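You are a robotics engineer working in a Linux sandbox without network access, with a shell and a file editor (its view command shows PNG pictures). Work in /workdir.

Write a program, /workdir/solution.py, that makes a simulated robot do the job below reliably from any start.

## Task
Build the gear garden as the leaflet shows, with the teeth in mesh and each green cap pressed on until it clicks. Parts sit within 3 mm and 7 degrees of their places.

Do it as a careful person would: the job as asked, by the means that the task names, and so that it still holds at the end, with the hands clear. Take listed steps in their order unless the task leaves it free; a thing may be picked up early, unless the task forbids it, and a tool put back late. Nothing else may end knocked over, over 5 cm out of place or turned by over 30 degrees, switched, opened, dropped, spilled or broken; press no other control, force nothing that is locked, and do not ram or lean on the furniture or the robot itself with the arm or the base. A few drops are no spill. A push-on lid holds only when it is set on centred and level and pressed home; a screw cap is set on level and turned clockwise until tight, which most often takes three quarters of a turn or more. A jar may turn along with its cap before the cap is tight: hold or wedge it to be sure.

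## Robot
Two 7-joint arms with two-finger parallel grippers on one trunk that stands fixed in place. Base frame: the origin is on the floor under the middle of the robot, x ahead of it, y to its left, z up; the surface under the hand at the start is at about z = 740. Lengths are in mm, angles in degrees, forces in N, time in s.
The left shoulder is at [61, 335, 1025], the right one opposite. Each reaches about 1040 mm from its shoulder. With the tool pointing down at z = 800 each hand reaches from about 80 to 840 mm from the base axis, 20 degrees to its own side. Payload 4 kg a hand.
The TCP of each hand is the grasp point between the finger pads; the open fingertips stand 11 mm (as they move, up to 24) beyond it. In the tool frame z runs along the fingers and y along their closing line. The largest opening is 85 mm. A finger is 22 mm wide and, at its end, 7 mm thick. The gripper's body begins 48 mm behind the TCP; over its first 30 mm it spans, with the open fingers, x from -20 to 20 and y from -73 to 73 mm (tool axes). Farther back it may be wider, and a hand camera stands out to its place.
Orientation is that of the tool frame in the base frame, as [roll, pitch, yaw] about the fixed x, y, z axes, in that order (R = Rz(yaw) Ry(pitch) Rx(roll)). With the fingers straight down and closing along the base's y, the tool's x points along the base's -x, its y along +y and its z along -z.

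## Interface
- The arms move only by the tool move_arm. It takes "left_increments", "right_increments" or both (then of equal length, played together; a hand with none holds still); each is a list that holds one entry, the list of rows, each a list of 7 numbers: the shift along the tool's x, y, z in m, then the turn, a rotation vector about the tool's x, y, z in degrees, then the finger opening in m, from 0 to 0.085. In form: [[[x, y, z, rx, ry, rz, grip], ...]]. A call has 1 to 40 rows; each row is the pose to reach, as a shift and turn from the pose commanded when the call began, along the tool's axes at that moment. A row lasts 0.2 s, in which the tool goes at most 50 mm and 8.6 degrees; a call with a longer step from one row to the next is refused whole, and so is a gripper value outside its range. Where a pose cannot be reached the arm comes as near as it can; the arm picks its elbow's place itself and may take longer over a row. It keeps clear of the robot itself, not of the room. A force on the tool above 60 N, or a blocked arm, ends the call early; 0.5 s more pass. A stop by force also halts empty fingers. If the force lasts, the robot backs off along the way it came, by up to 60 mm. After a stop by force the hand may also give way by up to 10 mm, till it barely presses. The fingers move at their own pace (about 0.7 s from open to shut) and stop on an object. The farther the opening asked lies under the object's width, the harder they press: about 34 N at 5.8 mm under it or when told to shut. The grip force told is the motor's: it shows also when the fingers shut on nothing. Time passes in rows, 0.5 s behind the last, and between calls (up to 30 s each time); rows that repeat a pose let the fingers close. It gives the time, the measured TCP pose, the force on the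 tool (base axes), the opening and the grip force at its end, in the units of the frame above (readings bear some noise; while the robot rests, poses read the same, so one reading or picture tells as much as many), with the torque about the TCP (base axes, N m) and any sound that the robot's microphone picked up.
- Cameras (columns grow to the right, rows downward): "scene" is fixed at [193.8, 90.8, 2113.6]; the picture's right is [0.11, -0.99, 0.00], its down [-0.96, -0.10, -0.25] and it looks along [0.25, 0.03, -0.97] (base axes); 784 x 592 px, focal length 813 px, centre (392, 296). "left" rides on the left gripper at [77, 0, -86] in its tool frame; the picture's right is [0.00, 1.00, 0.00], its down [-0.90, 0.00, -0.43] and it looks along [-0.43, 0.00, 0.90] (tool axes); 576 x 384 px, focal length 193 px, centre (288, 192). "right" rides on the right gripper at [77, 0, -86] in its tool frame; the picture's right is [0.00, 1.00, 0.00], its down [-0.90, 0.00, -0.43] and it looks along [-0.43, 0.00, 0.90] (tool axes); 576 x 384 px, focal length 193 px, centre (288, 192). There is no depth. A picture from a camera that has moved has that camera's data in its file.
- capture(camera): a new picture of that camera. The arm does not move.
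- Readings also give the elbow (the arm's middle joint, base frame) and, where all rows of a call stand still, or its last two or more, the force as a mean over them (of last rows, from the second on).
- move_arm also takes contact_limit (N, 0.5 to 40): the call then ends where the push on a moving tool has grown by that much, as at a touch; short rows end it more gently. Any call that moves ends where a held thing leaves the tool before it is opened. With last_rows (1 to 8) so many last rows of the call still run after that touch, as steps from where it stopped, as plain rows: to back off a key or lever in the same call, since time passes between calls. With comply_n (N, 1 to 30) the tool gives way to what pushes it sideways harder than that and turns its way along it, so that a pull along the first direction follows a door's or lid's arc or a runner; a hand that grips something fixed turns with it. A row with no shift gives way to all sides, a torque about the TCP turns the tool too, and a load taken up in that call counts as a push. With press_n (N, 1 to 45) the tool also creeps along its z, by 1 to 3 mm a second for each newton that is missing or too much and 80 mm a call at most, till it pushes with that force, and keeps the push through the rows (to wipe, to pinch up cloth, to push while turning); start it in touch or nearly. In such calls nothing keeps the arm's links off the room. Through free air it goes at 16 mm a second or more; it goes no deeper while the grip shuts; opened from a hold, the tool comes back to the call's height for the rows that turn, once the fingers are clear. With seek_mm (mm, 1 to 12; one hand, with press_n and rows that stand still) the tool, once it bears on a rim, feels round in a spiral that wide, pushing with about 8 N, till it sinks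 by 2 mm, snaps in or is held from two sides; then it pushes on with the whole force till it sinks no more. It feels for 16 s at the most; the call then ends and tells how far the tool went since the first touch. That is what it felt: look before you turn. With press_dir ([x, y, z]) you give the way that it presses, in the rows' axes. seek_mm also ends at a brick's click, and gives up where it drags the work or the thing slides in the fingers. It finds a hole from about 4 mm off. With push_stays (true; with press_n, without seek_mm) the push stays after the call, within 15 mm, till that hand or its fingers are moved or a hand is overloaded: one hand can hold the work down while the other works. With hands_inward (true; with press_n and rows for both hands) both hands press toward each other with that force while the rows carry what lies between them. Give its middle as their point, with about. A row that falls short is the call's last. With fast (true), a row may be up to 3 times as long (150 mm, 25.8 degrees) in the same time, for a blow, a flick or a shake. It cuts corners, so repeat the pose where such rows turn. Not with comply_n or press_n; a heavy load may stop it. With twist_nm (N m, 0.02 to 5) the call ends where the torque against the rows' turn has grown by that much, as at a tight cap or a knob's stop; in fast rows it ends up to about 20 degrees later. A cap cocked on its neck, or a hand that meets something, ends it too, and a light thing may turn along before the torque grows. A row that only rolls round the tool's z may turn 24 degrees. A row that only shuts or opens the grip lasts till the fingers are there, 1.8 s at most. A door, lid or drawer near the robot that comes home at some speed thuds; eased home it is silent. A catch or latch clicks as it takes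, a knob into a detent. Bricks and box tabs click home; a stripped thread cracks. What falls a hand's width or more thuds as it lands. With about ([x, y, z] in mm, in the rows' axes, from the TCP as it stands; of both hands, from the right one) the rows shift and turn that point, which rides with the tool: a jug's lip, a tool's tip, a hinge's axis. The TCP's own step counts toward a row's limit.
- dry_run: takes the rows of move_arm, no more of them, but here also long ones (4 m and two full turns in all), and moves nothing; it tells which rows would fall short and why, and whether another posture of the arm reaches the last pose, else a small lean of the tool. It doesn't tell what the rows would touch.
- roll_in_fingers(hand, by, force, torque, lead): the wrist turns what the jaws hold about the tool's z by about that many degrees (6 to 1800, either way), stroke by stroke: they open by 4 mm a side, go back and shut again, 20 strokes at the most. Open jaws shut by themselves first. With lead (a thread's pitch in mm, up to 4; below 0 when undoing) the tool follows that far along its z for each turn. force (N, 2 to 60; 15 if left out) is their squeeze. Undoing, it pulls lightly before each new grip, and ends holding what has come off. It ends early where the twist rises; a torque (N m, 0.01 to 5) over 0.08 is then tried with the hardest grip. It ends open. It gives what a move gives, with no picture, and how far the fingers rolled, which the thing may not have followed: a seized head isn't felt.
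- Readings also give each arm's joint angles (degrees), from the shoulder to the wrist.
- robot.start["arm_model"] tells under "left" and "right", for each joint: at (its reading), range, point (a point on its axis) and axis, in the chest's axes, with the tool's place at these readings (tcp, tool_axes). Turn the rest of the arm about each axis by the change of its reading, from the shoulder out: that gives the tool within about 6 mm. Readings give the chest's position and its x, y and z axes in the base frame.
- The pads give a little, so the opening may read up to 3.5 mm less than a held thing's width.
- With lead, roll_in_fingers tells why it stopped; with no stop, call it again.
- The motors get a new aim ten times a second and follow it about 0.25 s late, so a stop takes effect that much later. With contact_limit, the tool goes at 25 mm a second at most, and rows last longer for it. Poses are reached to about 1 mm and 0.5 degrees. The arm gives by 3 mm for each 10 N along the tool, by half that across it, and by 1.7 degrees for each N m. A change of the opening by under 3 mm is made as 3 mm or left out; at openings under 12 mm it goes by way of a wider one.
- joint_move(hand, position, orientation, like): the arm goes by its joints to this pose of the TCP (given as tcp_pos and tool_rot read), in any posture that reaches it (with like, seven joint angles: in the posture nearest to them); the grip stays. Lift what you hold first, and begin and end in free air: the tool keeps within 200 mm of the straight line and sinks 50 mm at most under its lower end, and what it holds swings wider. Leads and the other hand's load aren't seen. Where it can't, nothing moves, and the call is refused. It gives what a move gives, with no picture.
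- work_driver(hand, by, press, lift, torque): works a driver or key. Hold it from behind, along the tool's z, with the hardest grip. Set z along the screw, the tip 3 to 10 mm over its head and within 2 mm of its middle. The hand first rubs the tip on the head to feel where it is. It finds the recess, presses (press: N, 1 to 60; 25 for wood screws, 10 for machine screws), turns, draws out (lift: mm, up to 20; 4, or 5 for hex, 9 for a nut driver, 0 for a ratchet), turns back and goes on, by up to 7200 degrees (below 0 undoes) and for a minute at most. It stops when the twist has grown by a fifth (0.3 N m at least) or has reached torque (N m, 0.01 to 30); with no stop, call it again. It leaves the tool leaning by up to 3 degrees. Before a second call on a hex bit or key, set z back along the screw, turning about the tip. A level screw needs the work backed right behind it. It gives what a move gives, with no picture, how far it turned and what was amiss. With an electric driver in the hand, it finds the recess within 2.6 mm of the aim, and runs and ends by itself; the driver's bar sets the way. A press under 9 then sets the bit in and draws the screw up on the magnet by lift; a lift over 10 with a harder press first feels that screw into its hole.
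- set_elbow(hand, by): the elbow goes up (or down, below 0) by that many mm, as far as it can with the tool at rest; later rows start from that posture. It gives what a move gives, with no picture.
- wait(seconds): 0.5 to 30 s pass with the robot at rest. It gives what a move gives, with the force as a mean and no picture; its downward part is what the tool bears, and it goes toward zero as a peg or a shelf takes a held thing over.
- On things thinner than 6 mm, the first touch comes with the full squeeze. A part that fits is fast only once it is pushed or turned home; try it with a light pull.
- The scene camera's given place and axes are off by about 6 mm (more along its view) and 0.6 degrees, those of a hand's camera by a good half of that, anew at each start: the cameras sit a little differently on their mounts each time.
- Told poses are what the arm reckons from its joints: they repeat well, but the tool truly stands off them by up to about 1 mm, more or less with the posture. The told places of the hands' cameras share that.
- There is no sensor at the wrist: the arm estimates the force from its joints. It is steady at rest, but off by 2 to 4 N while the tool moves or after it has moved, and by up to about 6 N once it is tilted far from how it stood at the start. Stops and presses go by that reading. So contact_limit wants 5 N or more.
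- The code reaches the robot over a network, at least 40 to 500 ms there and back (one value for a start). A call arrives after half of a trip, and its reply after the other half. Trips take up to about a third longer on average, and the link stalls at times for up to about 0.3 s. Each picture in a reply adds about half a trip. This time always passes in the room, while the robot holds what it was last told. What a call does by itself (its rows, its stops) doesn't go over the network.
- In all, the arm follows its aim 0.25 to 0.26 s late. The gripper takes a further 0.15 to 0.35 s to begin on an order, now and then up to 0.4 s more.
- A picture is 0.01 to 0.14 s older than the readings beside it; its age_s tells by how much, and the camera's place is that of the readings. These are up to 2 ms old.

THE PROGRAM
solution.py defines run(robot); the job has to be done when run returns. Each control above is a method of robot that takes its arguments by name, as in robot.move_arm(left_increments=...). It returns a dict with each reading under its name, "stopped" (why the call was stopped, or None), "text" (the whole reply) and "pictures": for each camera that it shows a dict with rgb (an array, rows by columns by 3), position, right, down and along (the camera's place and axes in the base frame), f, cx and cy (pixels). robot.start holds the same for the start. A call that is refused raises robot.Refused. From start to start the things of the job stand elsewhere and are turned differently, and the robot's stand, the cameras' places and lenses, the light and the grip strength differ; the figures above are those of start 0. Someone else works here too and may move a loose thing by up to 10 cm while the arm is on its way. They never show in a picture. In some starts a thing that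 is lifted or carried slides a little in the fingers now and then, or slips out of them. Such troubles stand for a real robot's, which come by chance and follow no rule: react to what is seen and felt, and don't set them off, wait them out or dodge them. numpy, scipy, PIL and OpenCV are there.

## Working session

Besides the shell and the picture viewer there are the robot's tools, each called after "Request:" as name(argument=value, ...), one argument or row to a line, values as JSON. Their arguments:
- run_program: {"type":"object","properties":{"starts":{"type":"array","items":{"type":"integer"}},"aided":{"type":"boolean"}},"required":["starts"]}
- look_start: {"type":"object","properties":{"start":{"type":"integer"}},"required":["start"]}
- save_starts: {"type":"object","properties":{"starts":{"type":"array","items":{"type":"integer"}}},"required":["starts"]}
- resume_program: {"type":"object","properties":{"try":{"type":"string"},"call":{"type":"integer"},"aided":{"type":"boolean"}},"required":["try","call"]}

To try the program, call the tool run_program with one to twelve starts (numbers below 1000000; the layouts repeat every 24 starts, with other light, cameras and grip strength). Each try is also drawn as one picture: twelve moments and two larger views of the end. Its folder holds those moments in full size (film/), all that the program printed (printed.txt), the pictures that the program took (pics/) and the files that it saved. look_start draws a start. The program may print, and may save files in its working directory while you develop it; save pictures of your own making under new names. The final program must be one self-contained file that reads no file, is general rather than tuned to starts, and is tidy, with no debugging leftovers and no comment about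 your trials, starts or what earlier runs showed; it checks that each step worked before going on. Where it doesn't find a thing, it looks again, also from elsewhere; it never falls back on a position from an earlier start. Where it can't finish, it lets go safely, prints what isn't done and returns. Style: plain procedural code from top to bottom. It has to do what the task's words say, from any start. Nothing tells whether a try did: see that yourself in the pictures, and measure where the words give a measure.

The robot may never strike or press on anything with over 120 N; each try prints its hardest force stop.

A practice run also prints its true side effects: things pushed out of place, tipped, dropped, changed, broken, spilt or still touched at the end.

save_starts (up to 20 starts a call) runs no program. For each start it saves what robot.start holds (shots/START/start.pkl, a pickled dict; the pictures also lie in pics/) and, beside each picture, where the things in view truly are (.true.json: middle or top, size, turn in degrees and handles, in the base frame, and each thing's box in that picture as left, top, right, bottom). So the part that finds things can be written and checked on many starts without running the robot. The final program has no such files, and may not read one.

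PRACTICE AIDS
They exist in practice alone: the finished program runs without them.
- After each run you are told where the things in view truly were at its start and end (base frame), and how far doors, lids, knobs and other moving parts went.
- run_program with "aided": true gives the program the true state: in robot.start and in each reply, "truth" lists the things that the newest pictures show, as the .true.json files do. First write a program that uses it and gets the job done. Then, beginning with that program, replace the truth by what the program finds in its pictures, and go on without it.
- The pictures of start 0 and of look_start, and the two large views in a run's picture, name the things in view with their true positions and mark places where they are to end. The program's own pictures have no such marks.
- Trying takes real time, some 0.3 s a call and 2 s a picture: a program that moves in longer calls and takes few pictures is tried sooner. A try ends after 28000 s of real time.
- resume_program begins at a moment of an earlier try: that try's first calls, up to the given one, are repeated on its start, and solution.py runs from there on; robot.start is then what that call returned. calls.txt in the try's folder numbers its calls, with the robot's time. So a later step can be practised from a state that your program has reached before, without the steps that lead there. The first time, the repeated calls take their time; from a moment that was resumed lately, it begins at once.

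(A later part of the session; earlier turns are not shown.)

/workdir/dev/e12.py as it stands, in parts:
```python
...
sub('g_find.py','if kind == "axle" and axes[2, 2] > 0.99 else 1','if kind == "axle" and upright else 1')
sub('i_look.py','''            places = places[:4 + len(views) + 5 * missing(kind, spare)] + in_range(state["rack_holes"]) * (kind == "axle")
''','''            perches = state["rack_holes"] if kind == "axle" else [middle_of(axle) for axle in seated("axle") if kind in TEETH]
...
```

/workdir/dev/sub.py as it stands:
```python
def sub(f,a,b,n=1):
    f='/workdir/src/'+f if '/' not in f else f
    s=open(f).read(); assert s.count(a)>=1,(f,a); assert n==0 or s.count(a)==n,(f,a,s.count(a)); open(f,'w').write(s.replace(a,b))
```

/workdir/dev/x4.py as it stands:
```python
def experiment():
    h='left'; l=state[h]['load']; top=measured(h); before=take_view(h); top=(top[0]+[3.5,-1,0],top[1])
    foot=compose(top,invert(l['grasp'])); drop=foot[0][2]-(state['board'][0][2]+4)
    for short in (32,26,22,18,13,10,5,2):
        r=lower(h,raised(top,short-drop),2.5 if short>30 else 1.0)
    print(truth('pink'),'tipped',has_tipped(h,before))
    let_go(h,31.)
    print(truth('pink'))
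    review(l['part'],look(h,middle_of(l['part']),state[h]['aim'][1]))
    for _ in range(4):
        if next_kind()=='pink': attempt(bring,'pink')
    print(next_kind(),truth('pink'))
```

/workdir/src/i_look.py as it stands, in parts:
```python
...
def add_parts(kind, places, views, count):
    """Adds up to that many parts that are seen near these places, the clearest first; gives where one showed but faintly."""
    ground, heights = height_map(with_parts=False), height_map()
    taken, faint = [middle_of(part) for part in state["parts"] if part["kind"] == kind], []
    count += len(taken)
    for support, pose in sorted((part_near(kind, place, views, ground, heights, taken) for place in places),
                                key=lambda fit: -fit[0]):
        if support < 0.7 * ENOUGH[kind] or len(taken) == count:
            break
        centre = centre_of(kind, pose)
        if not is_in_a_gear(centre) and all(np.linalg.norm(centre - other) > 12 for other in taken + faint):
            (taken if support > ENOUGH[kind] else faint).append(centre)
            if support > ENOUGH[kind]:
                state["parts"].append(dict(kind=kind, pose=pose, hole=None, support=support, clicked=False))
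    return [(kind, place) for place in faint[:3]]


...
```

Request:
resume_program(
  try="034_start125",
  call=606,
  aided=true,
)

```text
start 125: the program ran to its end; ended at 692 s after 27 calls; force stops 0; side effects: none; picture: runs/038_start125/film.png
truly, at the start (base frame, mm): wooden axle middle [471.0, -65.0, 774.0], turned -32.0 degrees; red gear middle [547.0, 505.0, 770.0], turned -117.0 degrees; wooden axle middle [523.0, -97.0, 781.0], turned -90.0 degrees; yellow gear middle [716.0, 409.0, 761.0], turned 164.0 degrees; wooden axle middle [670.0, -256.0, 748.0], turned 9.0 degrees; blue gear middle [414.0, 394.0, 748.0], turned -101.0 degrees; wooden axle middle [457.0, -159.0, 765.0], turned 86.0 degrees; orange gear middle [457.0, 272.0, 758.0], turned -21.0 degrees; wooden axle middle [448.0, -6.0, 765.0], turned 70.0 degrees; purple gear middle [730.0, 538.0, 759.0], turned -156.0 degrees; wooden axle middle [741.0, 45.0, 774.0], turned 102.0 degrees; pink gear middle [765.0, 316.0, 761.0], turned -42.0 degrees; daisy disc middle [763.0, -95.0, 765.0], turned -90.0 degrees; axle cap middle [628.0, -74.0, 757.0], turned -1.0 degrees; axle cap middle [746.0, -170.0, 757.0], turned 61.0 degrees; axle cap middle [651.0, -153.0, 757.0], turned 21.0 degrees
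truly, at the end (base frame, mm): wooden axle middle [585.0, 268.0, 783.0], turned -30.0 degrees; red gear middle [585.0, 268.0, 796.0], turned -108.0 degrees; wooden axle middle [638.0, 157.0, 783.0], turned -96.0 degrees; yellow gear middle [624.0, 236.0, 787.0], turned 38.0 degrees; wooden axle middle [590.0, 62.0, 783.0], turned 45.0 degrees; blue gear middle [608.0, 193.0, 783.0], turned 112.0 degrees; wooden axle middle [624.0, 236.0, 783.0], turned 85.0 degrees; orange gear middle [638.0, 157.0, 787.0], turned 41.0 degrees; wooden axle middle [616.0, 111.0, 783.0], turned 28.0 degrees; purple gear middle [616.0, 110.0, 787.0], turned 126.0 degrees; wooden axle middle [608.0, 192.0, 783.0], turned 150.0 degrees; pink gear middle [589.0, 62.0, 787.0], turned -68.0 degrees; daisy disc middle [763.0, -95.0, 765.0], turned -90.0 degrees; axle cap middle [628.0, -74.0, 757.0], turned -1.0 degrees; axle cap middle [746.0, -170.0, 757.0], turned 61.0 degrees; axle cap middle [651.0, -153.0, 757.0], turned 21.0 degrees
[([583.0, 63.0, 812.0], 46, -79.0)] tipped True
[([589.0, 62.0, 787.0], 0, -68.0)]
daisy [([589.0, 62.0, 787.0], 0, -68.0)]
```

```bash
cd /workdir && cut -c1-220 runs/038_start125/log.txt | grep -v "  found" | head -60
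```

```text
  668    9    lower short -0.1 xy [-0.3 -0.1] F [-0.1 -1.2  2.2]
  670   14    lower short -0.2 xy [ 0.2 -0.6] F [-2.1 -1.9  0.5]
  672   20    lower short 2.3 xy [ 1.1 -0.7] F [-3.7 -1.   4.8]
  674   28    lower short 2.4 xy [ 0.8 -0.9] F [-2.6 -1.7  6.6]
  676   35    lower short 2.6 xy [ 0.3 -0.7] F [-1.7 -1.8  4.8]
  677   41    lower short 2.2 xy [ 0.6 -0.8] F [-2.8 -2.1  4.9]
  679   49    lower short 3.6 xy [-0.1 -0.3] F [-2.4 -2.5  2. ]
  680   57    lower short 6.7 xy [ 0.2 -0.2] F [-1.5 -2.3  2.6]
  680   59    TIPPED
  689   75    refit #8 False 0.60 pink [594.2  59.4 797.5] t0 h3 err [ 5.2 -2.6 10.5] t0 yaw -1.3
  689   75    forget pink [594.2  59.4 797.5] t0 h3 err [ 5.2 -2.6 10.5] t0 yaw -1.3 None
  689   78 find_parts 2 views, to #8 missing {}
  689   81 end
```

```bash
cd /workdir/dev && sed -i "s/(32,26,22,18,13,10,5,2)/(32,26,22,18,13,10,5,0,-1,-1)/" x4.py && python mkresume.py 034_start125 131 x4.py
```

```text
(no output)
```

Request:
resume_program(
  try="034_start125",
  call=606,
  aided=true,
)

```text
start 125: the program ran to its end; ended at 698 s after 29 calls; force stops 0; side effects: none; picture: runs/039_start125/film.png
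truly, at the start (base frame, mm): wooden axle middle [471.0, -65.0, 774.0], turned -32.0 degrees; red gear middle [547.0, 505.0, 770.0], turned -117.0 degrees; wooden axle middle [523.0, -97.0, 781.0], turned -90.0 degrees; yellow gear middle [716.0, 409.0, 761.0], turned 164.0 degrees; wooden axle middle [670.0, -256.0, 748.0], turned 9.0 degrees; blue gear middle [414.0, 394.0, 748.0], turned -101.0 degrees; wooden axle middle [457.0, -159.0, 765.0], turned 86.0 degrees; orange gear middle [457.0, 272.0, 758.0], turned -21.0 degrees; wooden axle middle [448.0, -6.0, 765.0], turned 70.0 degrees; purple gear middle [730.0, 538.0, 759.0], turned -156.0 degrees; wooden axle middle [741.0, 45.0, 774.0], turned 102.0 degrees; pink gear middle [765.0, 316.0, 761.0], turned -42.0 degrees; daisy disc middle [763.0, -95.0, 765.0], turned -90.0 degrees; axle cap middle [628.0, -74.0, 757.0], turned -1.0 degrees; axle cap middle [746.0, -170.0, 757.0], turned 61.0 degrees; axle cap middle [651.0, -153.0, 757.0], turned 21.0 degrees
truly, at the end (base frame, mm): wooden axle middle [585.0, 268.0, 783.0], turned -30.0 degrees; red gear middle [585.0, 268.0, 796.0], turned -108.0 degrees; wooden axle middle [638.0, 157.0, 783.0], turned -96.0 degrees; yellow gear middle [624.0, 236.0, 787.0], turned 38.0 degrees; wooden axle middle [590.0, 62.0, 783.0], turned 47.0 degrees; blue gear middle [608.0, 193.0, 783.0], turned 112.0 degrees; wooden axle middle [624.0, 236.0, 783.0], turned 85.0 degrees; orange gear middle [638.0, 157.0, 787.0], turned 41.0 degrees; wooden axle middle [616.0, 111.0, 783.0], turned 28.0 degrees; purple gear middle [616.0, 110.0, 787.0], turned 126.0 degrees; wooden axle middle [608.0, 192.0, 783.0], turned 150.0 degrees; pink gear middle [589.0, 62.0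, 787.0], turned -68.0 degrees; daisy disc middle [763.0, -95.0, 765.0], turned -90.0 degrees; axle cap middle [628.0, -74.0, 757.0], turned -1.0 degrees; axle cap middle [746.0, -170.0, 757.0], turned 61.0 degrees; axle cap middle [651.0, -153.0, 757.0], turned 21.0 degrees
[([584.0, 62.0, 812.0], 46, -79.0)] tipped True
[([589.0, 62.0, 787.0], 0, -68.0)]
daisy [([589.0, 62.0, 787.0], 0, -68.0)]
```

```bash
cd /workdir && cut -c1-220 runs/039_start125/log.txt | grep -v "  found" | tail -n +8 | head -60
```

```text
  682   65    lower short 15.8 xy [0.2 0.2] F [-2.2 -2.9  2.4]
  685   77    lower short 12.3 xy [0.2 0.6] F [-2.4 -1.3  0.1]
  687   88    lower short 9.8 xy [ 0.4 -0.4] F [-0.8 -0.4  2. ]
  687   90    TIPPED
  695  107    refit #8 False 0.60 pink [594.1  59.8 797.3] t0 h3 err [ 5.1 -2.2 10.3] t0 yaw -1.3
  695  107    forget pink [594.1  59.8 797.3] t0 h3 err [ 5.1 -2.2 10.3] t0 yaw -1.3 None
  695  110 find_parts 2 views, to #8 missing {}
  695  112 end
```

```bash
cd /workdir/dev && cat > e14.py <<'E'
from sub import sub
sub('i_look.py','all(np.linalg.norm(centre - other) > 12 for other in taken + faint)','all(np.linalg.norm((centre - other)[:2]) > 12 for other in taken + faint)')
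E
python e14.py; cd ..; for s in 121 127; do grep -B3 -A14 TROUBLE runs/034_start$s/log.txt | cut -c1-200 | head -40; echo; done; ./mk.sh dev/trace.py
```

```text
  308  645    lower short 15.5 xy [ 0.1 -0.3] F [ 1.9  1.  -1.8]
  311  649    lower short 15.5 xy [ 0.2 -0. ] F [ 2.4  0.7 -1. ]
  314  655    lower short 13.5 xy [ 0.5 -0. ] F [ 2.  -0.1 -3.6]
  317  660 TROUBLE in put_on_seat the right hand has lost its load
  317  660    forget axle [591.4 189.8 856.4] t0 h82 None
  340  692   found 0.70 axle [654.6 363.2 759.7] t100 h-80 err [-0.4  1.2  1.7] t100
  340  692 find_parts 5 views, to #59 missing {}
  379  740 inspected
  386  749    refit #73 True 0.71 axle [654.8 363.3 760.3] t100 h-80 err [-0.2  1.3  2.3] t100
  386  749 find_parts 2 views, to #73 missing {}
  386  751 PLAN axle left cost 8.2 pick [657.8 346.8 779.2] lean 30v side -80 open 21.8 | place [623.9 131.2 798.8] lean 70^ side -110 4  w 11.8
  398  763    grip 0.0 -> 11.6 28.6
  404  774    in hand #75 11.6 axle [579.8 186.4 856.1] t1 h70 err [-0.2 -0.6  2.1] t0 | moved [ 0.  -0.   0.3] [-0.   0.8 -0.1] 
  404  774    seat 4 offset [-0.1 -0.5  0. ]
  407  779    in hand #76 11.6 axle [616.4 110.7 856.2] t0 h77 err [0.4 0.7 2.2] t0 | moved [0. 0. 0.] [0. 0. 0.] AGAIN
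  414  789    lower short -0.2 xy [0.4 0. ] F [-1.4  0.7 -0.2]
  422  800    refit #78 True 0.64 axle [616.5 110.1 783.6] t0 h31 err [-0.5 -0.9  0.6] t0
  422  800 find_parts 2 views, to #78 missing {}

  465  846    refit #93 True 0.74 yellow [714.6 155.9 758.9] t0 h44 err [-0.4 -1.1 -2.1] t0 yaw -0.1
  465  846 find_parts 2 views, to #93 missing {}
  465  846 PLAN yellow left cost 4.8 pick [724.7 179.1 775.6] lean 0^ side -114 open 31.0 | place [633.2 258.  803.8] lean 0^ side -112 1  w 21.0
  470  853 TROUBLE in pick_up the yellow gear is not where it was
  487  872    refit #96 False 0.74 yellow [714.6 155.9 758.9] t0 h44
  487  872    forget yellow [714.6 155.9 758.9] t0 h44 None
  487  873   found 0.68 yellow [788.  215.6 761.1] t0 h-1 err [-1.  -2.4  0.1] t0 yaw -0.1
  487  873 find_parts 2 views, to #96 missing {}
  494  882    refit #98 True 0.77 yellow [788.9 216.3 760.2] t0 h-1 err [-0.1 -1.7 -0.8] t0 yaw -0.1
  494  882 find_parts 2 views, to #98 missing {}
  494  883 PLAN yellow left cost 7.3 pick [760.3 228.9 777. ] lean 15^ side -24 open 31.0 | place [635.5 263.4 803.8] lean 15^ side -112 1  w 21.0
  505  896    grip 15.0 -> 19.2 11.5
  511  908    in hand #100 19.2 yellow [642.8 280.4 839.5] t1 h-90 err [-0.2 -0.6 -0.5] t0 yaw 0.0 | moved [-0. -0. -0.] [ 0.  -1.  -0.2] 
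  511  908    seat 1 offset [ 0.3  0.3 -0. ]
  518  927    lower short 0.1 xy [-0.2  0.2] F [1.3 1.2 0.3]
  525  940    refit #103 True 0.72 yellow [624.1 234.4 785.6] t0 h-91 err [ 0.1 -1.6 -1.4] t0 yaw 0.1
  525  940 find_parts 2 views, to #103 missing {}
  532  950    refit #105 True 0.75 red [762.6 341.3 760.1] t0 h-48 err [-0.4 -0.7 -0.9] t0 yaw 0.3
```

Request:
run_program(
  starts=[130,131,134,138,139,148,149,152],
  aided=true,
)

```text
start 130: the program ran to its end; ended at 1079 s after 1017 calls; force stops 0; side effects: none; picture: runs/040_start130/film.png
truly, at the start (base frame, mm): wooden axle middle [425.0, -93.0, 765.0], turned -60.0 degrees; red gear middle [631.0, 425.0, 770.0], turned -90.0 degrees; wooden axle middle [426.0, -134.0, 765.0], turned -115.0 degrees; yellow gear middle [758.0, 162.0, 761.0], turned 92.0 degrees; wooden axle middle [703.0, -254.0, 765.0], turned 147.0 degrees; blue gear middle [533.0, 342.0, 757.0], turned 68.0 degrees; wooden axle middle [565.0, -231.0, 763.0], turned -163.0 degrees; orange gear middle [411.0, 127.0, 752.0], turned 35.0 degrees; wooden axle middle [606.0, -136.0, 774.0], turned -117.0 degrees; purple gear middle [772.0, 382.0, 761.0], turned 110.0 degrees; wooden axle middle [739.0, -66.0, 774.0], turned 37.0 degrees; pink gear middle [626.0, 307.0, 761.0], turned -86.0 degrees; daisy disc middle [763.0, -145.0, 765.0], turned -90.0 degrees; axle cap middle [730.0, -6.0, 757.0], turned -21.0 degrees; axle cap middle [457.0, -237.0, 750.0], turned 90.0 degrees; axle cap middle [766.0, -204.0, 757.0], turned 170.0 degrees
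truly, at the end (base frame, mm): red gear middle [585.0, 218.0, 796.0], turned -91.0 degrees; yellow gear middle [624.0, 185.0, 787.0], turned -31.0 degrees; blue gear middle [608.0, 142.0, 783.0], turned 96.0 degrees; orange gear middle [638.0, 107.0, 787.0], turned 106.0 degrees; purple gear middle [616.0, 61.0, 787.0], turned 83.0 degrees; pink gear middle [590.0, 11.0, 787.0], turned -53.0 degrees; daisy disc middle [609.0, 142.0, 795.0], turned -29.0 degrees; axle cap middle [624.0, 185.0, 809.0], turned -56.0 degrees; axle cap middle [638.0, 107.0, 809.0], turned 88.0 degrees; axle cap middle [616.0, 61.0, 809.0], turned -172.0 degrees; axle cap middle [590.0, 12.0, 809.0], turned 93.0 degrees; axle cap middle [585.0, 218.0, 809.0], turned -20.0 degrees; axle cap middle [608.0, 143.0, 809.0], turned -92.0 degrees; yellow t-shirt middle [570.0, -525.0, 762.0], its own corners (two of the hem, then the upper outer ends) [[520.0, -548.0, 743.0], [574.0, -519.0, 742.0], [603.0, -587.0, 741.0], [526.0, -410.0, 741.0]], the middle of its top edge [615.0, -490.0, 742.0], 22% lying open; towel middle [534.0, 640.0, 764.0], its own corners [[489.0, 765.0, 741.0], [589.0, 658.0, 741.0], [419.0, 558.0, 745.0], [560.0, 749.0, 767.0]], 16% lying open; axle holder middle [548.0, -147.0, 759.0], turned -90.0 degrees
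The gear garden is built.

start 131: the program ran to its end; ended at 1170 s after 1200 calls; force stops 0; side effects: none; picture: runs/040_start131/film.png
truly, at the start (base frame, mm): wooden axle middle [403.0, -18.0, 748.0], turned 108.0 degrees; red gear middle [626.0, 458.0, 770.0], turned 177.0 degrees; wooden axle middle [479.0, -100.0, 774.0], turned -78.0 degrees; yellow gear middle [599.0, 373.0, 761.0], turned -108.0 degrees; wooden axle middle [689.0, -118.0, 774.0], turned -5.0 degrees; blue gear middle [708.0, 383.0, 757.0], turned 102.0 degrees; wooden axle middle [744.0, 145.0, 774.0], turned 170.0 degrees; orange gear middle [419.0, 294.0, 752.0], turned -126.0 degrees; wooden axle middle [609.0, -176.0, 774.0], turned 48.0 degrees; purple gear middle [729.0, 475.0, 761.0], turned -22.0 degrees; wooden axle middle [712.0, -194.0, 774.0], turned -73.0 degrees; pink gear middle [380.0, 391.0, 752.0], turned -136.0 degrees; daisy disc middle [763.0, -95.0, 765.0], turned -90.0 degrees; axle cap middle [617.0, -138.0, 757.0], turned 93.0 degrees; axle cap middle [743.0, 46.0, 757.0], turned 85.0 degrees; axle cap middle [726.0, -38.0, 757.0], turned 0.0 degrees
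truly, at the end (base frame, mm): red gear middle [585.0, 268.0, 796.0], turned 175.0 degrees; yellow gear middle [624.0, 235.0, 787.0], turned -161.0 degrees; blue gear middle [608.0, 193.0, 783.0], turned 92.0 degrees; orange gear middle [638.0, 157.0, 787.0], turned 65.0 degrees; purple gear middle [616.0, 111.0, 787.0], turned -130.0 degrees; pink gear middle [590.0, 61.0, 787.0], turned -154.0 degrees; daisy disc middle [608.0, 193.0, 795.0], turned -30.0 degrees; axle cap middle [590.0, 62.0, 809.0], turned 100.0 degrees; axle cap middle [624.0, 235.0, 809.0], turned 82.0 degrees; axle cap middle [638.0, 157.0, 809.0], turned 12.0 degrees; axle cap middle [608.0, 192.0, 809.0], turned -99.0 degrees; axle cap middle [585.0, 268.0, 809.0], turned 125.0 degrees; axle cap middle [616.0, 111.0, 809.0], turned -31.0 degrees; yellow t-shirt middle [570.0, -475.0, 762.0], its own corners (two of the hem, then the upper outer ends) [[520.0, -498.0, 743.0], [574.0, -469.0, 742.0], [603.0, -537.0, 741.0], [526.0, -360.0, 741.0]], the middle of its top edge [615.0, -440.0, 742.0], 22% lying open; towel middle [534.0, 690.0, 764.0], its own corners [[489.0, 815.0, 741.0], [589.0, 708.0, 741.0], [419.0, 608.0, 745.0], [560.0, 799.0, 767.0]], 16% lying open; axle holder middle [548.0, -97.0, 759.0], turned -90.0 degrees
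Setback: the right hand was stopped: stopped in row 6 (right hand): the held thing left the tool; the commanded pose is now the measured one
Setback: the left hand did not get a firm hold of the pink gear
Setback: the left hand was stopped: stopped in row 5 (left hand): the held thing left the tool; the commanded pose is now the measured one
Setback: the pink gear is not where it was
The gear garden is built.

start 134: the program ran to its end; ended at 988 s after 993 calls; force stops 0; side effects: none; picture: runs/040_start134/film.png
truly, at the start (base frame, mm): wooden axle middle [426.0, -43.0, 765.0], turned -112.0 degrees; red gear middle [658.0, 505.0, 770.0], turned -79.0 degrees; wooden axle middle [459.0, -17.0, 754.0], turned 56.0 degrees; yellow gear middle [587.0, 368.0, 761.0], turned 175.0 degrees; wooden axle middle [444.0, -202.0, 765.0], turned -101.0 degrees; blue gear middle [698.0, 360.0, 757.0], turned 104.0 degrees; wooden axle middle [608.0, -200.0, 765.0], turned -163.0 degrees; orange gear middle [455.0, 261.0, 758.0], turned 128.0 degrees; wooden axle middle [445.0, -167.0, 765.0], turned -174.0 degrees; purple gear middle [762.0, 507.0, 761.0], turned -97.0 degrees; wooden axle middle [728.0, 6.0, 774.0], turned -45.0 degrees; pink gear middle [756.0, 187.0, 761.0], turned -155.0 degrees; daisy disc middle [763.0, -95.0, 765.0], turned -90.0 degrees; axle cap middle [631.0, -84.0, 757.0], turned 36.0 degrees; axle cap middle [737.0, -188.0, 757.0], turned 156.0 degrees; axle cap middle [715.0, -132.0, 757.0], turned 147.0 degrees
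truly, at the end (base frame, mm): red gear middle [585.0, 268.0, 796.0], turned -51.0 degrees; yellow gear middle [624.0, 235.0, 787.0], turned 91.0 degrees; blue gear middle [608.0, 192.0, 783.0], turned 108.0 degrees; orange gear middle [638.0, 157.0, 787.0], turned -44.0 degrees; purple gear middle [616.0, 111.0, 787.0], turned -117.0 degrees; pink gear middle [589.0, 61.0, 787.0], turned -137.0 degrees; daisy disc middle [608.0, 192.0, 795.0], turned -30.0 degrees; axle cap middle [624.0, 235.0, 809.0], turned 62.0 degrees; axle cap middle [616.0, 111.0, 809.0], turned 149.0 degrees; axle cap middle [638.0, 157.0, 809.0], turned 138.0 degrees; axle cap middle [608.0, 192.0, 809.0], turned -104.0 degrees; axle cap middle [590.0, 61.0, 809.0], turned 27.0 degrees; axle cap middle [585.0, 268.0, 809.0], turned -131.0 degrees; yellow t-shirt middle [570.0, -475.0, 762.0], its own corners (two of the hem, then the upper outer ends) [[520.0, -498.0, 743.0], [574.0, -469.0, 742.0], [603.0, -537.0, 741.0], [526.0, -360.0, 741.0]], the middle of its top edge [615.0, -440.0, 742.0], 22% lying open; towel middle [534.0, 690.0, 764.0], its own corners [[489.0, 815.0, 741.0], [589.0, 708.0, 741.0], [419.0, 608.0, 745.0], [560.0, 799.0, 767.0]], 16% lying open; axle holder middle [548.0, -97.0, 759.0], turned -90.0 degrees
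The gear garden is built.

start 138: the program ran to its end; ended at 1179 s after 1048 calls; force stops 0; side effects: none; picture: runs/040_start138/film.png
truly, at the start (base frame, mm): wooden axle middle [474.0, -35.0, 774.0], turned -19.0 degrees; red gear middle [606.0, 492.0, 770.0], turned -130.0 degrees; wooden axle middle [443.0, -109.0, 765.0], turned 71.0 degrees; yellow gear middle [752.0, 438.0, 761.0], turned -15.0 degrees; wooden axle middle [739.0, 130.0, 774.0], turned 102.0 degrees; blue gear middle [409.0, 467.0, 748.0], turned 170.0 degrees; wooden axle middle [730.0, 51.0, 774.0], turned 121.0 degrees; orange gear middle [457.0, 370.0, 758.0], turned 174.0 degrees; wooden axle middle [777.0, -1.0, 774.0], turned -46.0 degrees; purple gear middle [763.0, 532.0, 760.0], turned 109.0 degrees; wooden axle middle [624.0, -154.0, 774.0], turned -58.0 degrees; pink gear middle [631.0, 380.0, 761.0], turned -5.0 degrees; daisy disc middle [763.0, -95.0, 765.0], turned -90.0 degrees; axle cap middle [702.0, -58.0, 757.0], turned 158.0 degrees; axle cap middle [541.0, -210.0, 750.0], turned -33.0 degrees; axle cap middle [701.0, -209.0, 748.0], turned -128.0 degrees
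truly, at the end (base frame, mm): red gear middle [585.0, 268.0, 796.0], turned -110.0 degrees; yellow gear middle [624.0, 236.0, 787.0], turned -138.0 degrees; blue gear middle [608.0, 192.0, 783.0], turned -106.0 degrees; orange gear middle [638.0, 156.0, 787.0], turned -137.0 degrees; purple gear middle [616.0, 112.0, 787.0], turned 32.0 degrees; pink gear middle [590.0, 61.0, 787.0], turned -30.0 degrees; daisy disc middle [608.0, 192.0, 795.0], turned -40.0 degrees; axle cap middle [608.0, 192.0, 809.0], turned 159.0 degrees; axle cap middle [624.0, 235.0, 809.0], turned 30.0 degrees; axle cap middle [590.0, 61.0, 809.0], turned -134.0 degrees; axle cap middle [616.0, 111.0, 809.0], turned 163.0 degrees; axle cap middle [585.0, 268.0, 809.0], turned 152.0 degrees; axle cap middle [638.0, 157.0, 809.0], turned -110.0 degrees; yellow t-shirt middle [570.0, -475.0, 762.0], its own corners (two of the hem, then the upper outer ends) [[519.0, -498.0, 743.0], [574.0, -469.0, 742.0], [602.0, -537.0, 741.0], [526.0, -360.0, 741.0]], the middle of its top edge [615.0, -440.0, 742.0], 22% lying open; towel middle [534.0, 690.0, 764.0], its own corners [[489.0, 815.0, 741.0], [590.0, 708.0, 741.0], [419.0, 608.0, 745.0], [560.0, 799.0, 767.0]], 16% lying open; axle holder middle [548.0, -97.0, 759.0], turned -90.0 degrees
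Setback: the pink gear is not where it was
Setback: the right hand was stopped: stopped in row 34 (right hand): the held thing left the tool; the commanded pose is now the measured one
The gear garden is built.

start 139: the program ran to its end; ended at 1644 s after 1056 calls; force stops 0; side effects: none; picture: runs/040_start139/film.png
truly, at the start (base frame, mm): wooden axle middle [444.0, -140.0, 748.0], turned -179.0 degrees; red gear middle [580.0, 308.0, 770.0], turned 93.0 degrees; wooden axle middle [465.0, -144.0, 754.0], turned -70.0 degrees; yellow gear middle [671.0, 324.0, 761.0], turned 13.0 degrees; wooden axle middle [583.0, -54.0, 763.0], turned -177.0 degrees; blue gear middle [448.0, 392.0, 753.0], turned 11.0 degrees; wooden axle middle [774.0, 17.0, 774.0], turned -21.0 degrees; orange gear middle [395.0, 290.0, 752.0], turned -44.0 degrees; wooden axle middle [743.0, -82.0, 774.0], turned 0.0 degrees; purple gear middle [732.0, 465.0, 761.0], turned -125.0 degrees; wooden axle middle [426.0, -56.0, 765.0], turned -103.0 degrees; pink gear middle [747.0, 215.0, 761.0], turned -43.0 degrees; daisy disc middle [763.0, -145.0, 765.0], turned -90.0 degrees; axle cap middle [647.0, -196.0, 757.0], turned -48.0 degrees; axle cap middle [700.0, -108.0, 757.0], turned 139.0 degrees; axle cap middle [456.0, -241.0, 750.0], turned -82.0 degrees
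truly, at the end (base frame, mm): red gear middle [585.0, 218.0, 796.0], turned 98.0 degrees; yellow gear middle [624.0, 185.0, 787.0], turned -90.0 degrees; blue gear middle [608.0, 142.0, 783.0], turned 180.0 degrees; orange gear middle [638.0, 107.0, 787.0], turned 137.0 degrees; purple gear middle [616.0, 61.0, 787.0], turned -177.0 degrees; pink gear middle [590.0, 11.0, 787.0], turned -28.0 degrees; daisy disc middle [608.0, 143.0, 795.0], turned -30.0 degrees; axle cap middle [590.0, 12.0, 809.0], turned -50.0 degrees; axle cap middle [616.0, 61.0, 809.0], turned 151.0 degrees; axle cap middle [585.0, 218.0, 809.0], turned -103.0 degrees; axle cap middle [638.0, 107.0, 809.0], turned 64.0 degrees; axle cap middle [608.0, 142.0, 809.0], turned 121.0 degrees; axle cap middle [624.0, 185.0, 809.0], turned 173.0 degrees; yellow t-shirt middle [570.0, -525.0, 762.0], its own corners (two of the hem, then the upper outer ends) [[520.0, -548.0, 743.0], [574.0, -519.0, 742.0], [603.0, -587.0, 741.0], [526.0, -410.0, 741.0]], the middle of its top edge [615.0, -490.0, 742.0], 22% lying open; towel middle [534.0, 640.0, 764.0], its own corners [[489.0, 765.0, 741.0], [589.0, 658.0, 741.0], [419.0, 558.0, 745.0], [560.0, 749.0, 767.0]], 16% lying open; axle holder middle [548.0, -147.0, 759.0], turned -90.0 degrees
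The gear garden is built.

start 148: the program ran to its end; ended at 1106 s after 1072 calls; force stops 0; side effects: none; picture: runs/040_start148/film.png
truly, at the start (base frame, mm): wooden axle middle [522.0, -3.0, 763.0], turned 108.0 degrees; red gear middle [631.0, 475.0, 770.0], turned -90.0 degrees; wooden axle middle [472.0, -72.0, 774.0], turned 149.0 degrees; yellow gear middle [755.0, 109.0, 761.0], turned 61.0 degrees; wooden axle middle [763.0, 25.0, 774.0], turned 151.0 degrees; blue gear middle [509.0, 473.0, 757.0], turned -8.0 degrees; wooden axle middle [709.0, 244.0, 774.0], turned 77.0 degrees; orange gear middle [561.0, 359.0, 761.0], turned 95.0 degrees; wooden axle middle [579.0, -244.0, 748.0], turned -167.0 degrees; purple gear middle [771.0, 495.0, 761.0], turned -82.0 degrees; wooden axle middle [702.0, -112.0, 774.0], turned -5.0 degrees; pink gear middle [755.0, 337.0, 761.0], turned 152.0 degrees; daisy disc middle [763.0, -95.0, 765.0], turned -90.0 degrees; axle cap middle [649.0, -176.0, 757.0], turned -155.0 degrees; axle cap middle [480.0, -193.0, 757.0], turned -97.0 degrees; axle cap middle [656.0, -79.0, 757.0], turned -51.0 degrees
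truly, at the end (base frame, mm): red gear middle [584.0, 268.0, 796.0], turned -92.0 degrees; yellow gear middle [624.0, 235.0, 787.0], turned -75.0 degrees; blue gear middle [608.0, 193.0, 783.0], turned 24.0 degrees; orange gear middle [638.0, 156.0, 787.0], turned -161.0 degrees; purple gear middle [615.0, 111.0, 787.0], turned -130.0 degrees; pink gear middle [589.0, 61.0, 787.0], turned 166.0 degrees; daisy disc middle [609.0, 192.0, 795.0], turned -40.0 degrees; axle cap middle [616.0, 111.0, 809.0], turned -132.0 degrees; axle cap middle [589.0, 61.0, 809.0], turned -88.0 degrees; axle cap middle [637.0, 156.0, 809.0], turned -45.0 degrees; axle cap middle [624.0, 235.0, 809.0], turned 3.0 degrees; axle cap middle [585.0, 268.0, 809.0], turned 36.0 degrees; axle cap middle [608.0, 192.0, 809.0], turned -136.0 degrees; yellow t-shirt middle [570.0, -475.0, 762.0], its own corners (two of the hem, then the upper outer ends) [[520.0, -498.0, 743.0], [574.0, -469.0, 742.0], [603.0, -537.0, 741.0], [526.0, -360.0, 741.0]], the middle of its top edge [615.0, -440.0, 742.0], 22% lying open; towel middle [534.0, 690.0, 764.0], its own corners [[489.0, 815.0, 741.0], [589.0, 708.0, 741.0], [419.0, 608.0, 745.0], [560.0, 799.0, 767.0]], 16% lying open; axle holder middle [548.0, -97.0, 759.0], turned -90.0 degrees
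Setback: the right hand was stopped: stopped in row 5 (right hand): the arm was blocked (upper arm on something outside); the commanded pose is now the measured one
Setback: the left hand was stopped: stopped in row 5 (left hand): the held thing left the tool; the commanded pose is now the measured one
The gear garden is built.

start 149: the program ran to its end; ended at 1078 s after 1144 calls; force stops 0; side effects: none; picture: runs/040_start149/film.png
truly, at the start (base frame, mm): wooden axle middle [471.0, -65.0, 774.0], turned -32.0 degrees; red gear middle [547.0, 505.0, 770.0], turned -117.0 degrees; wooden axle middle [523.0, -97.0, 781.0], turned -90.0 degrees; yellow gear middle [716.0, 409.0, 761.0], turned 164.0 degrees; wooden axle middle [670.0, -256.0, 748.0], turned 9.0 degrees; blue gear middle [414.0, 394.0, 748.0], turned -101.0 degrees; wooden axle middle [457.0, -159.0, 765.0], turned 86.0 degrees; orange gear middle [457.0, 272.0, 758.0], turned -21.0 degrees; wooden axle middle [448.0, -6.0, 765.0], turned 70.0 degrees; purple gear middle [730.0, 538.0, 759.0], turned -156.0 degrees; wooden axle middle [741.0, 45.0, 774.0], turned 102.0 degrees; pink gear middle [765.0, 316.0, 761.0], turned -42.0 degrees; daisy disc middle [763.0, -95.0, 765.0], turned -90.0 degrees; axle cap middle [628.0, -74.0, 757.0], turned -1.0 degrees; axle cap middle [746.0, -170.0, 757.0], turned 61.0 degrees; axle cap middle [651.0, -153.0, 757.0], turned 21.0 degrees
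truly, at the end (base frame, mm): red gear middle [585.0, 269.0, 796.0], turned 159.0 degrees; yellow gear middle [624.0, 235.0, 787.0], turned 43.0 degrees; blue gear middle [608.0, 192.0, 783.0], turned 2.0 degrees; orange gear middle [638.0, 157.0, 787.0], turned 41.0 degrees; purple gear middle [617.0, 111.0, 787.0], turned 125.0 degrees; pink gear middle [590.0, 62.0, 787.0], turned -33.0 degrees; daisy disc middle [608.0, 192.0, 795.0], turned -40.0 degrees; axle cap middle [608.0, 192.0, 809.0], turned 3.0 degrees; axle cap middle [590.0, 62.0, 809.0], turned 76.0 degrees; axle cap middle [616.0, 111.0, 809.0], turned 26.0 degrees; axle cap middle [624.0, 235.0, 809.0], turned -131.0 degrees; axle cap middle [585.0, 268.0, 809.0], turned -58.0 degrees; axle cap middle [638.0, 157.0, 809.0], turned 16.0 degrees; yellow t-shirt middle [570.0, -475.0, 762.0], its own corners (two of the hem, then the upper outer ends) [[520.0, -498.0, 743.0], [574.0, -469.0, 742.0], [603.0, -537.0, 741.0], [526.0, -360.0, 741.0]], the middle of its top edge [615.0, -440.0, 742.0], 22% lying open; towel middle [534.0, 690.0, 764.0], its own corners [[489.0, 815.0, 741.0], [589.0, 708.0, 741.0], [419.0, 608.0, 745.0], [560.0, 799.0, 767.0]], 16% lying open; axle holder middle [548.0, -97.0, 759.0], turned -90.0 degrees
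Setback: the left hand was stopped: stopped in row 5 (left hand): the held thing left the tool; the commanded pose is now the measured one
Setback: the right hand was stopped: stopped in row 7 (right hand): the held thing left the tool; the commanded pose is now the measured one
The gear garden is built.

start 152: the program ran to its end; ended at 1267 s after 1016 calls; force stops 0; side effects: none; picture: runs/040_start152/film.png
truly, at the start (base frame, mm): wooden axle middle [450.0, -48.0, 765.0], turned 74.0 degrees; red gear middle [629.0, 491.0, 770.0], turned 175.0 degrees; wooden axle middle [523.0, -97.0, 781.0], turned -90.0 degrees; yellow gear middle [764.0, 374.0, 761.0], turned -32.0 degrees; wooden axle middle [436.0, -177.0, 765.0], turned -91.0 degrees; blue gear middle [453.0, 396.0, 754.0], turned -7.0 degrees; wooden axle middle [621.0, -97.0, 774.0], turned 176.0 degrees; orange gear middle [424.0, 209.0, 752.0], turned 56.0 degrees; wooden axle middle [754.0, 145.0, 774.0], turned -13.0 degrees; purple gear middle [765.0, 524.0, 761.0], turned -153.0 degrees; wooden axle middle [547.0, -181.0, 774.0], turned 51.0 degrees; pink gear middle [431.0, 505.0, 752.0], turned 127.0 degrees; daisy disc middle [763.0, -95.0, 765.0], turned -90.0 degrees; axle cap middle [491.0, -6.0, 757.0], turned -153.0 degrees; axle cap middle [749.0, -154.0, 757.0], turned 124.0 degrees; axle cap middle [628.0, -12.0, 757.0], turned -78.0 degrees
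truly, at the end (base frame, mm): red gear middle [585.0, 268.0, 796.0], turned -169.0 degrees; yellow gear middle [624.0, 235.0, 787.0], turned 174.0 degrees; blue gear middle [608.0, 192.0, 783.0], turned -176.0 degrees; orange gear middle [638.0, 157.0, 787.0], turned -139.0 degrees; purple gear middle [616.0, 111.0, 787.0], turned 156.0 degrees; pink gear middle [590.0, 62.0, 787.0], turned -177.0 degrees; daisy disc middle [609.0, 192.0, 795.0], turned -40.0 degrees; axle cap middle [608.0, 192.0, 809.0], turned -145.0 degrees; axle cap middle [590.0, 62.0, 809.0], turned 133.0 degrees; axle cap middle [638.0, 157.0, 809.0], turned -70.0 degrees; axle cap middle [616.0, 111.0, 809.0], turned -148.0 degrees; axle cap middle [624.0, 235.0, 809.0], turned 179.0 degrees; axle cap middle [585.0, 268.0, 809.0], turned 90.0 degrees; yellow t-shirt middle [570.0, -475.0, 762.0], its own corners (two of the hem, then the upper outer ends) [[519.0, -498.0, 743.0], [574.0, -469.0, 742.0], [602.0, -537.0, 741.0], [526.0, -360.0, 741.0]], the middle of its top edge [615.0, -440.0, 742.0], 22% lying open; towel middle [534.0, 690.0, 764.0], its own corners [[489.0, 815.0, 741.0], [590.0, 708.0, 741.0], [419.0, 608.0, 745.0], [560.0, 799.0, 767.0]], 16% lying open; axle holder middle [548.0, -97.0, 759.0], turned -90.0 degrees
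The gear garden is built.
```

```bash
cd /workdir; grep -B10 -A14 "was blocked" runs/040_start148/log.txt | cut -c1-230 | head -60; grep -l "was blocked" runs/*/log.txt; grep -c "cannot follow" runs/040_*/log.txt
```

```text
  133  355   found 0.75 cap [666.5 -34.6 758.9] t0 h170
  133  355   found 0.72 cap [ 480.8 -137.8  758. ] t0 h-126
  133  355   found 0.71 cap [ 717.2 -223.3  749.8] t180 h136
  133  355   found 0.74 axle [709.2 244.7 775.7] t0 h96 err [0.2 0.7 1.7] t0
  133  355   found 0.73 axle [523.2  -2.2 764.3] t64 h88 err [1.2 0.8 1.3] t64
  133  355   found 0.70 axle [ 702.7 -111.1  775.6] t0 h69 err [0.7 0.9 1.6] t0
  133  355   found 0.69 axle [763.5  25.3 775.7] t0 h166 err [0.5 0.3 1.7] t0
  133  355   found 0.60 axle [472.8 -71.6 775.1] t0 h-76 err [0.8 0.4 1.1] t0
  133  355   found 0.47 axle [ 580.6 -243.4  750.5] t100 h-81 err [1.6 0.6 2.5] t99
  133  355 find_parts 24 views, to #41 missing {}
  169  384    send right {} [ 542.5 -332.4  853.9] F [0.8 1.8 0.9] gap 85.1 stopped in row 5 (right hand): the arm was blocked (upper arm on something outside); the commanded pose is now []
  169  384 TROUBLE in move the right hand was stopped: stopped in row 5 (right hand): the arm was blocked (upper arm on something outside); the commanded pose is now the measured one
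  183  400    refit #44 True 0.48 axle [ 580.7 -243.8  748.9] t100 h-81 err [1.7 0.2 0.9] t99
  183  414 find_parts 2 views, to #44 missing {}
  206  439    refit #46 True 0.48 axle [ 580.6 -243.3  749.4] t100 h-81 err [1.6 0.7 1.4] t99
  206  449 find_parts 2 views, to #46 missing {}
  206  459 PLAN axle right cost 11.1 pick [ 583.8 -264.1  767.6] lean 45^ side 99 open 21.8 | place [569.1  62.1 801.9] lean 55v side -180 5  w 11.8
  231  472    grip 0.0 -> 12.0 23.2
  238  481    in hand #48 12.0 axle [631.6  61.7 854.6] t1 h133 err [ 0.6 -0.3  1.6] t1 | moved [-0.3 -0.2 -0.2] [ 0.  -0.7 -0.7] 
  238  481    seat 5 offset [ 0.2 -0.5  0. ]
  247  491    lower short -0.3 xy [ 0.5 -0.1] F [0.7 1.  3.1]
  254  499    refit #51 True 0.83 axle [591.3  61.5 784.3] t0 h171 err [ 1.3 -0.5  1.3] t0
  254  499 find_parts 2 views, to #51 missing {}
  260  506    refit #53 True 0.75 axle [523.2  -2.2 764.1] t64 h88 err [1.2 0.8 1.1] t64
  260  506 find_parts 2 views, to #53 missing {}
  260  508 PLAN axle right cost 4.0 pick [523.6   8.6 786.8] lean 19v side 88 open 21.8 | place [624.3 220.2 804. ] lean 45^ side 90 1  w 11.8
runs/040_start148/log.txt
runs/040_start130/log.txt:0
runs/040_start131/log.txt:0
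runs/040_start134/log.txt:0
runs/040_start138/log.txt:0
runs/040_start139/log.txt:0
runs/040_start148/log.txt:0
runs/040_start149/log.txt:0
runs/040_start152/log.txt:0
```

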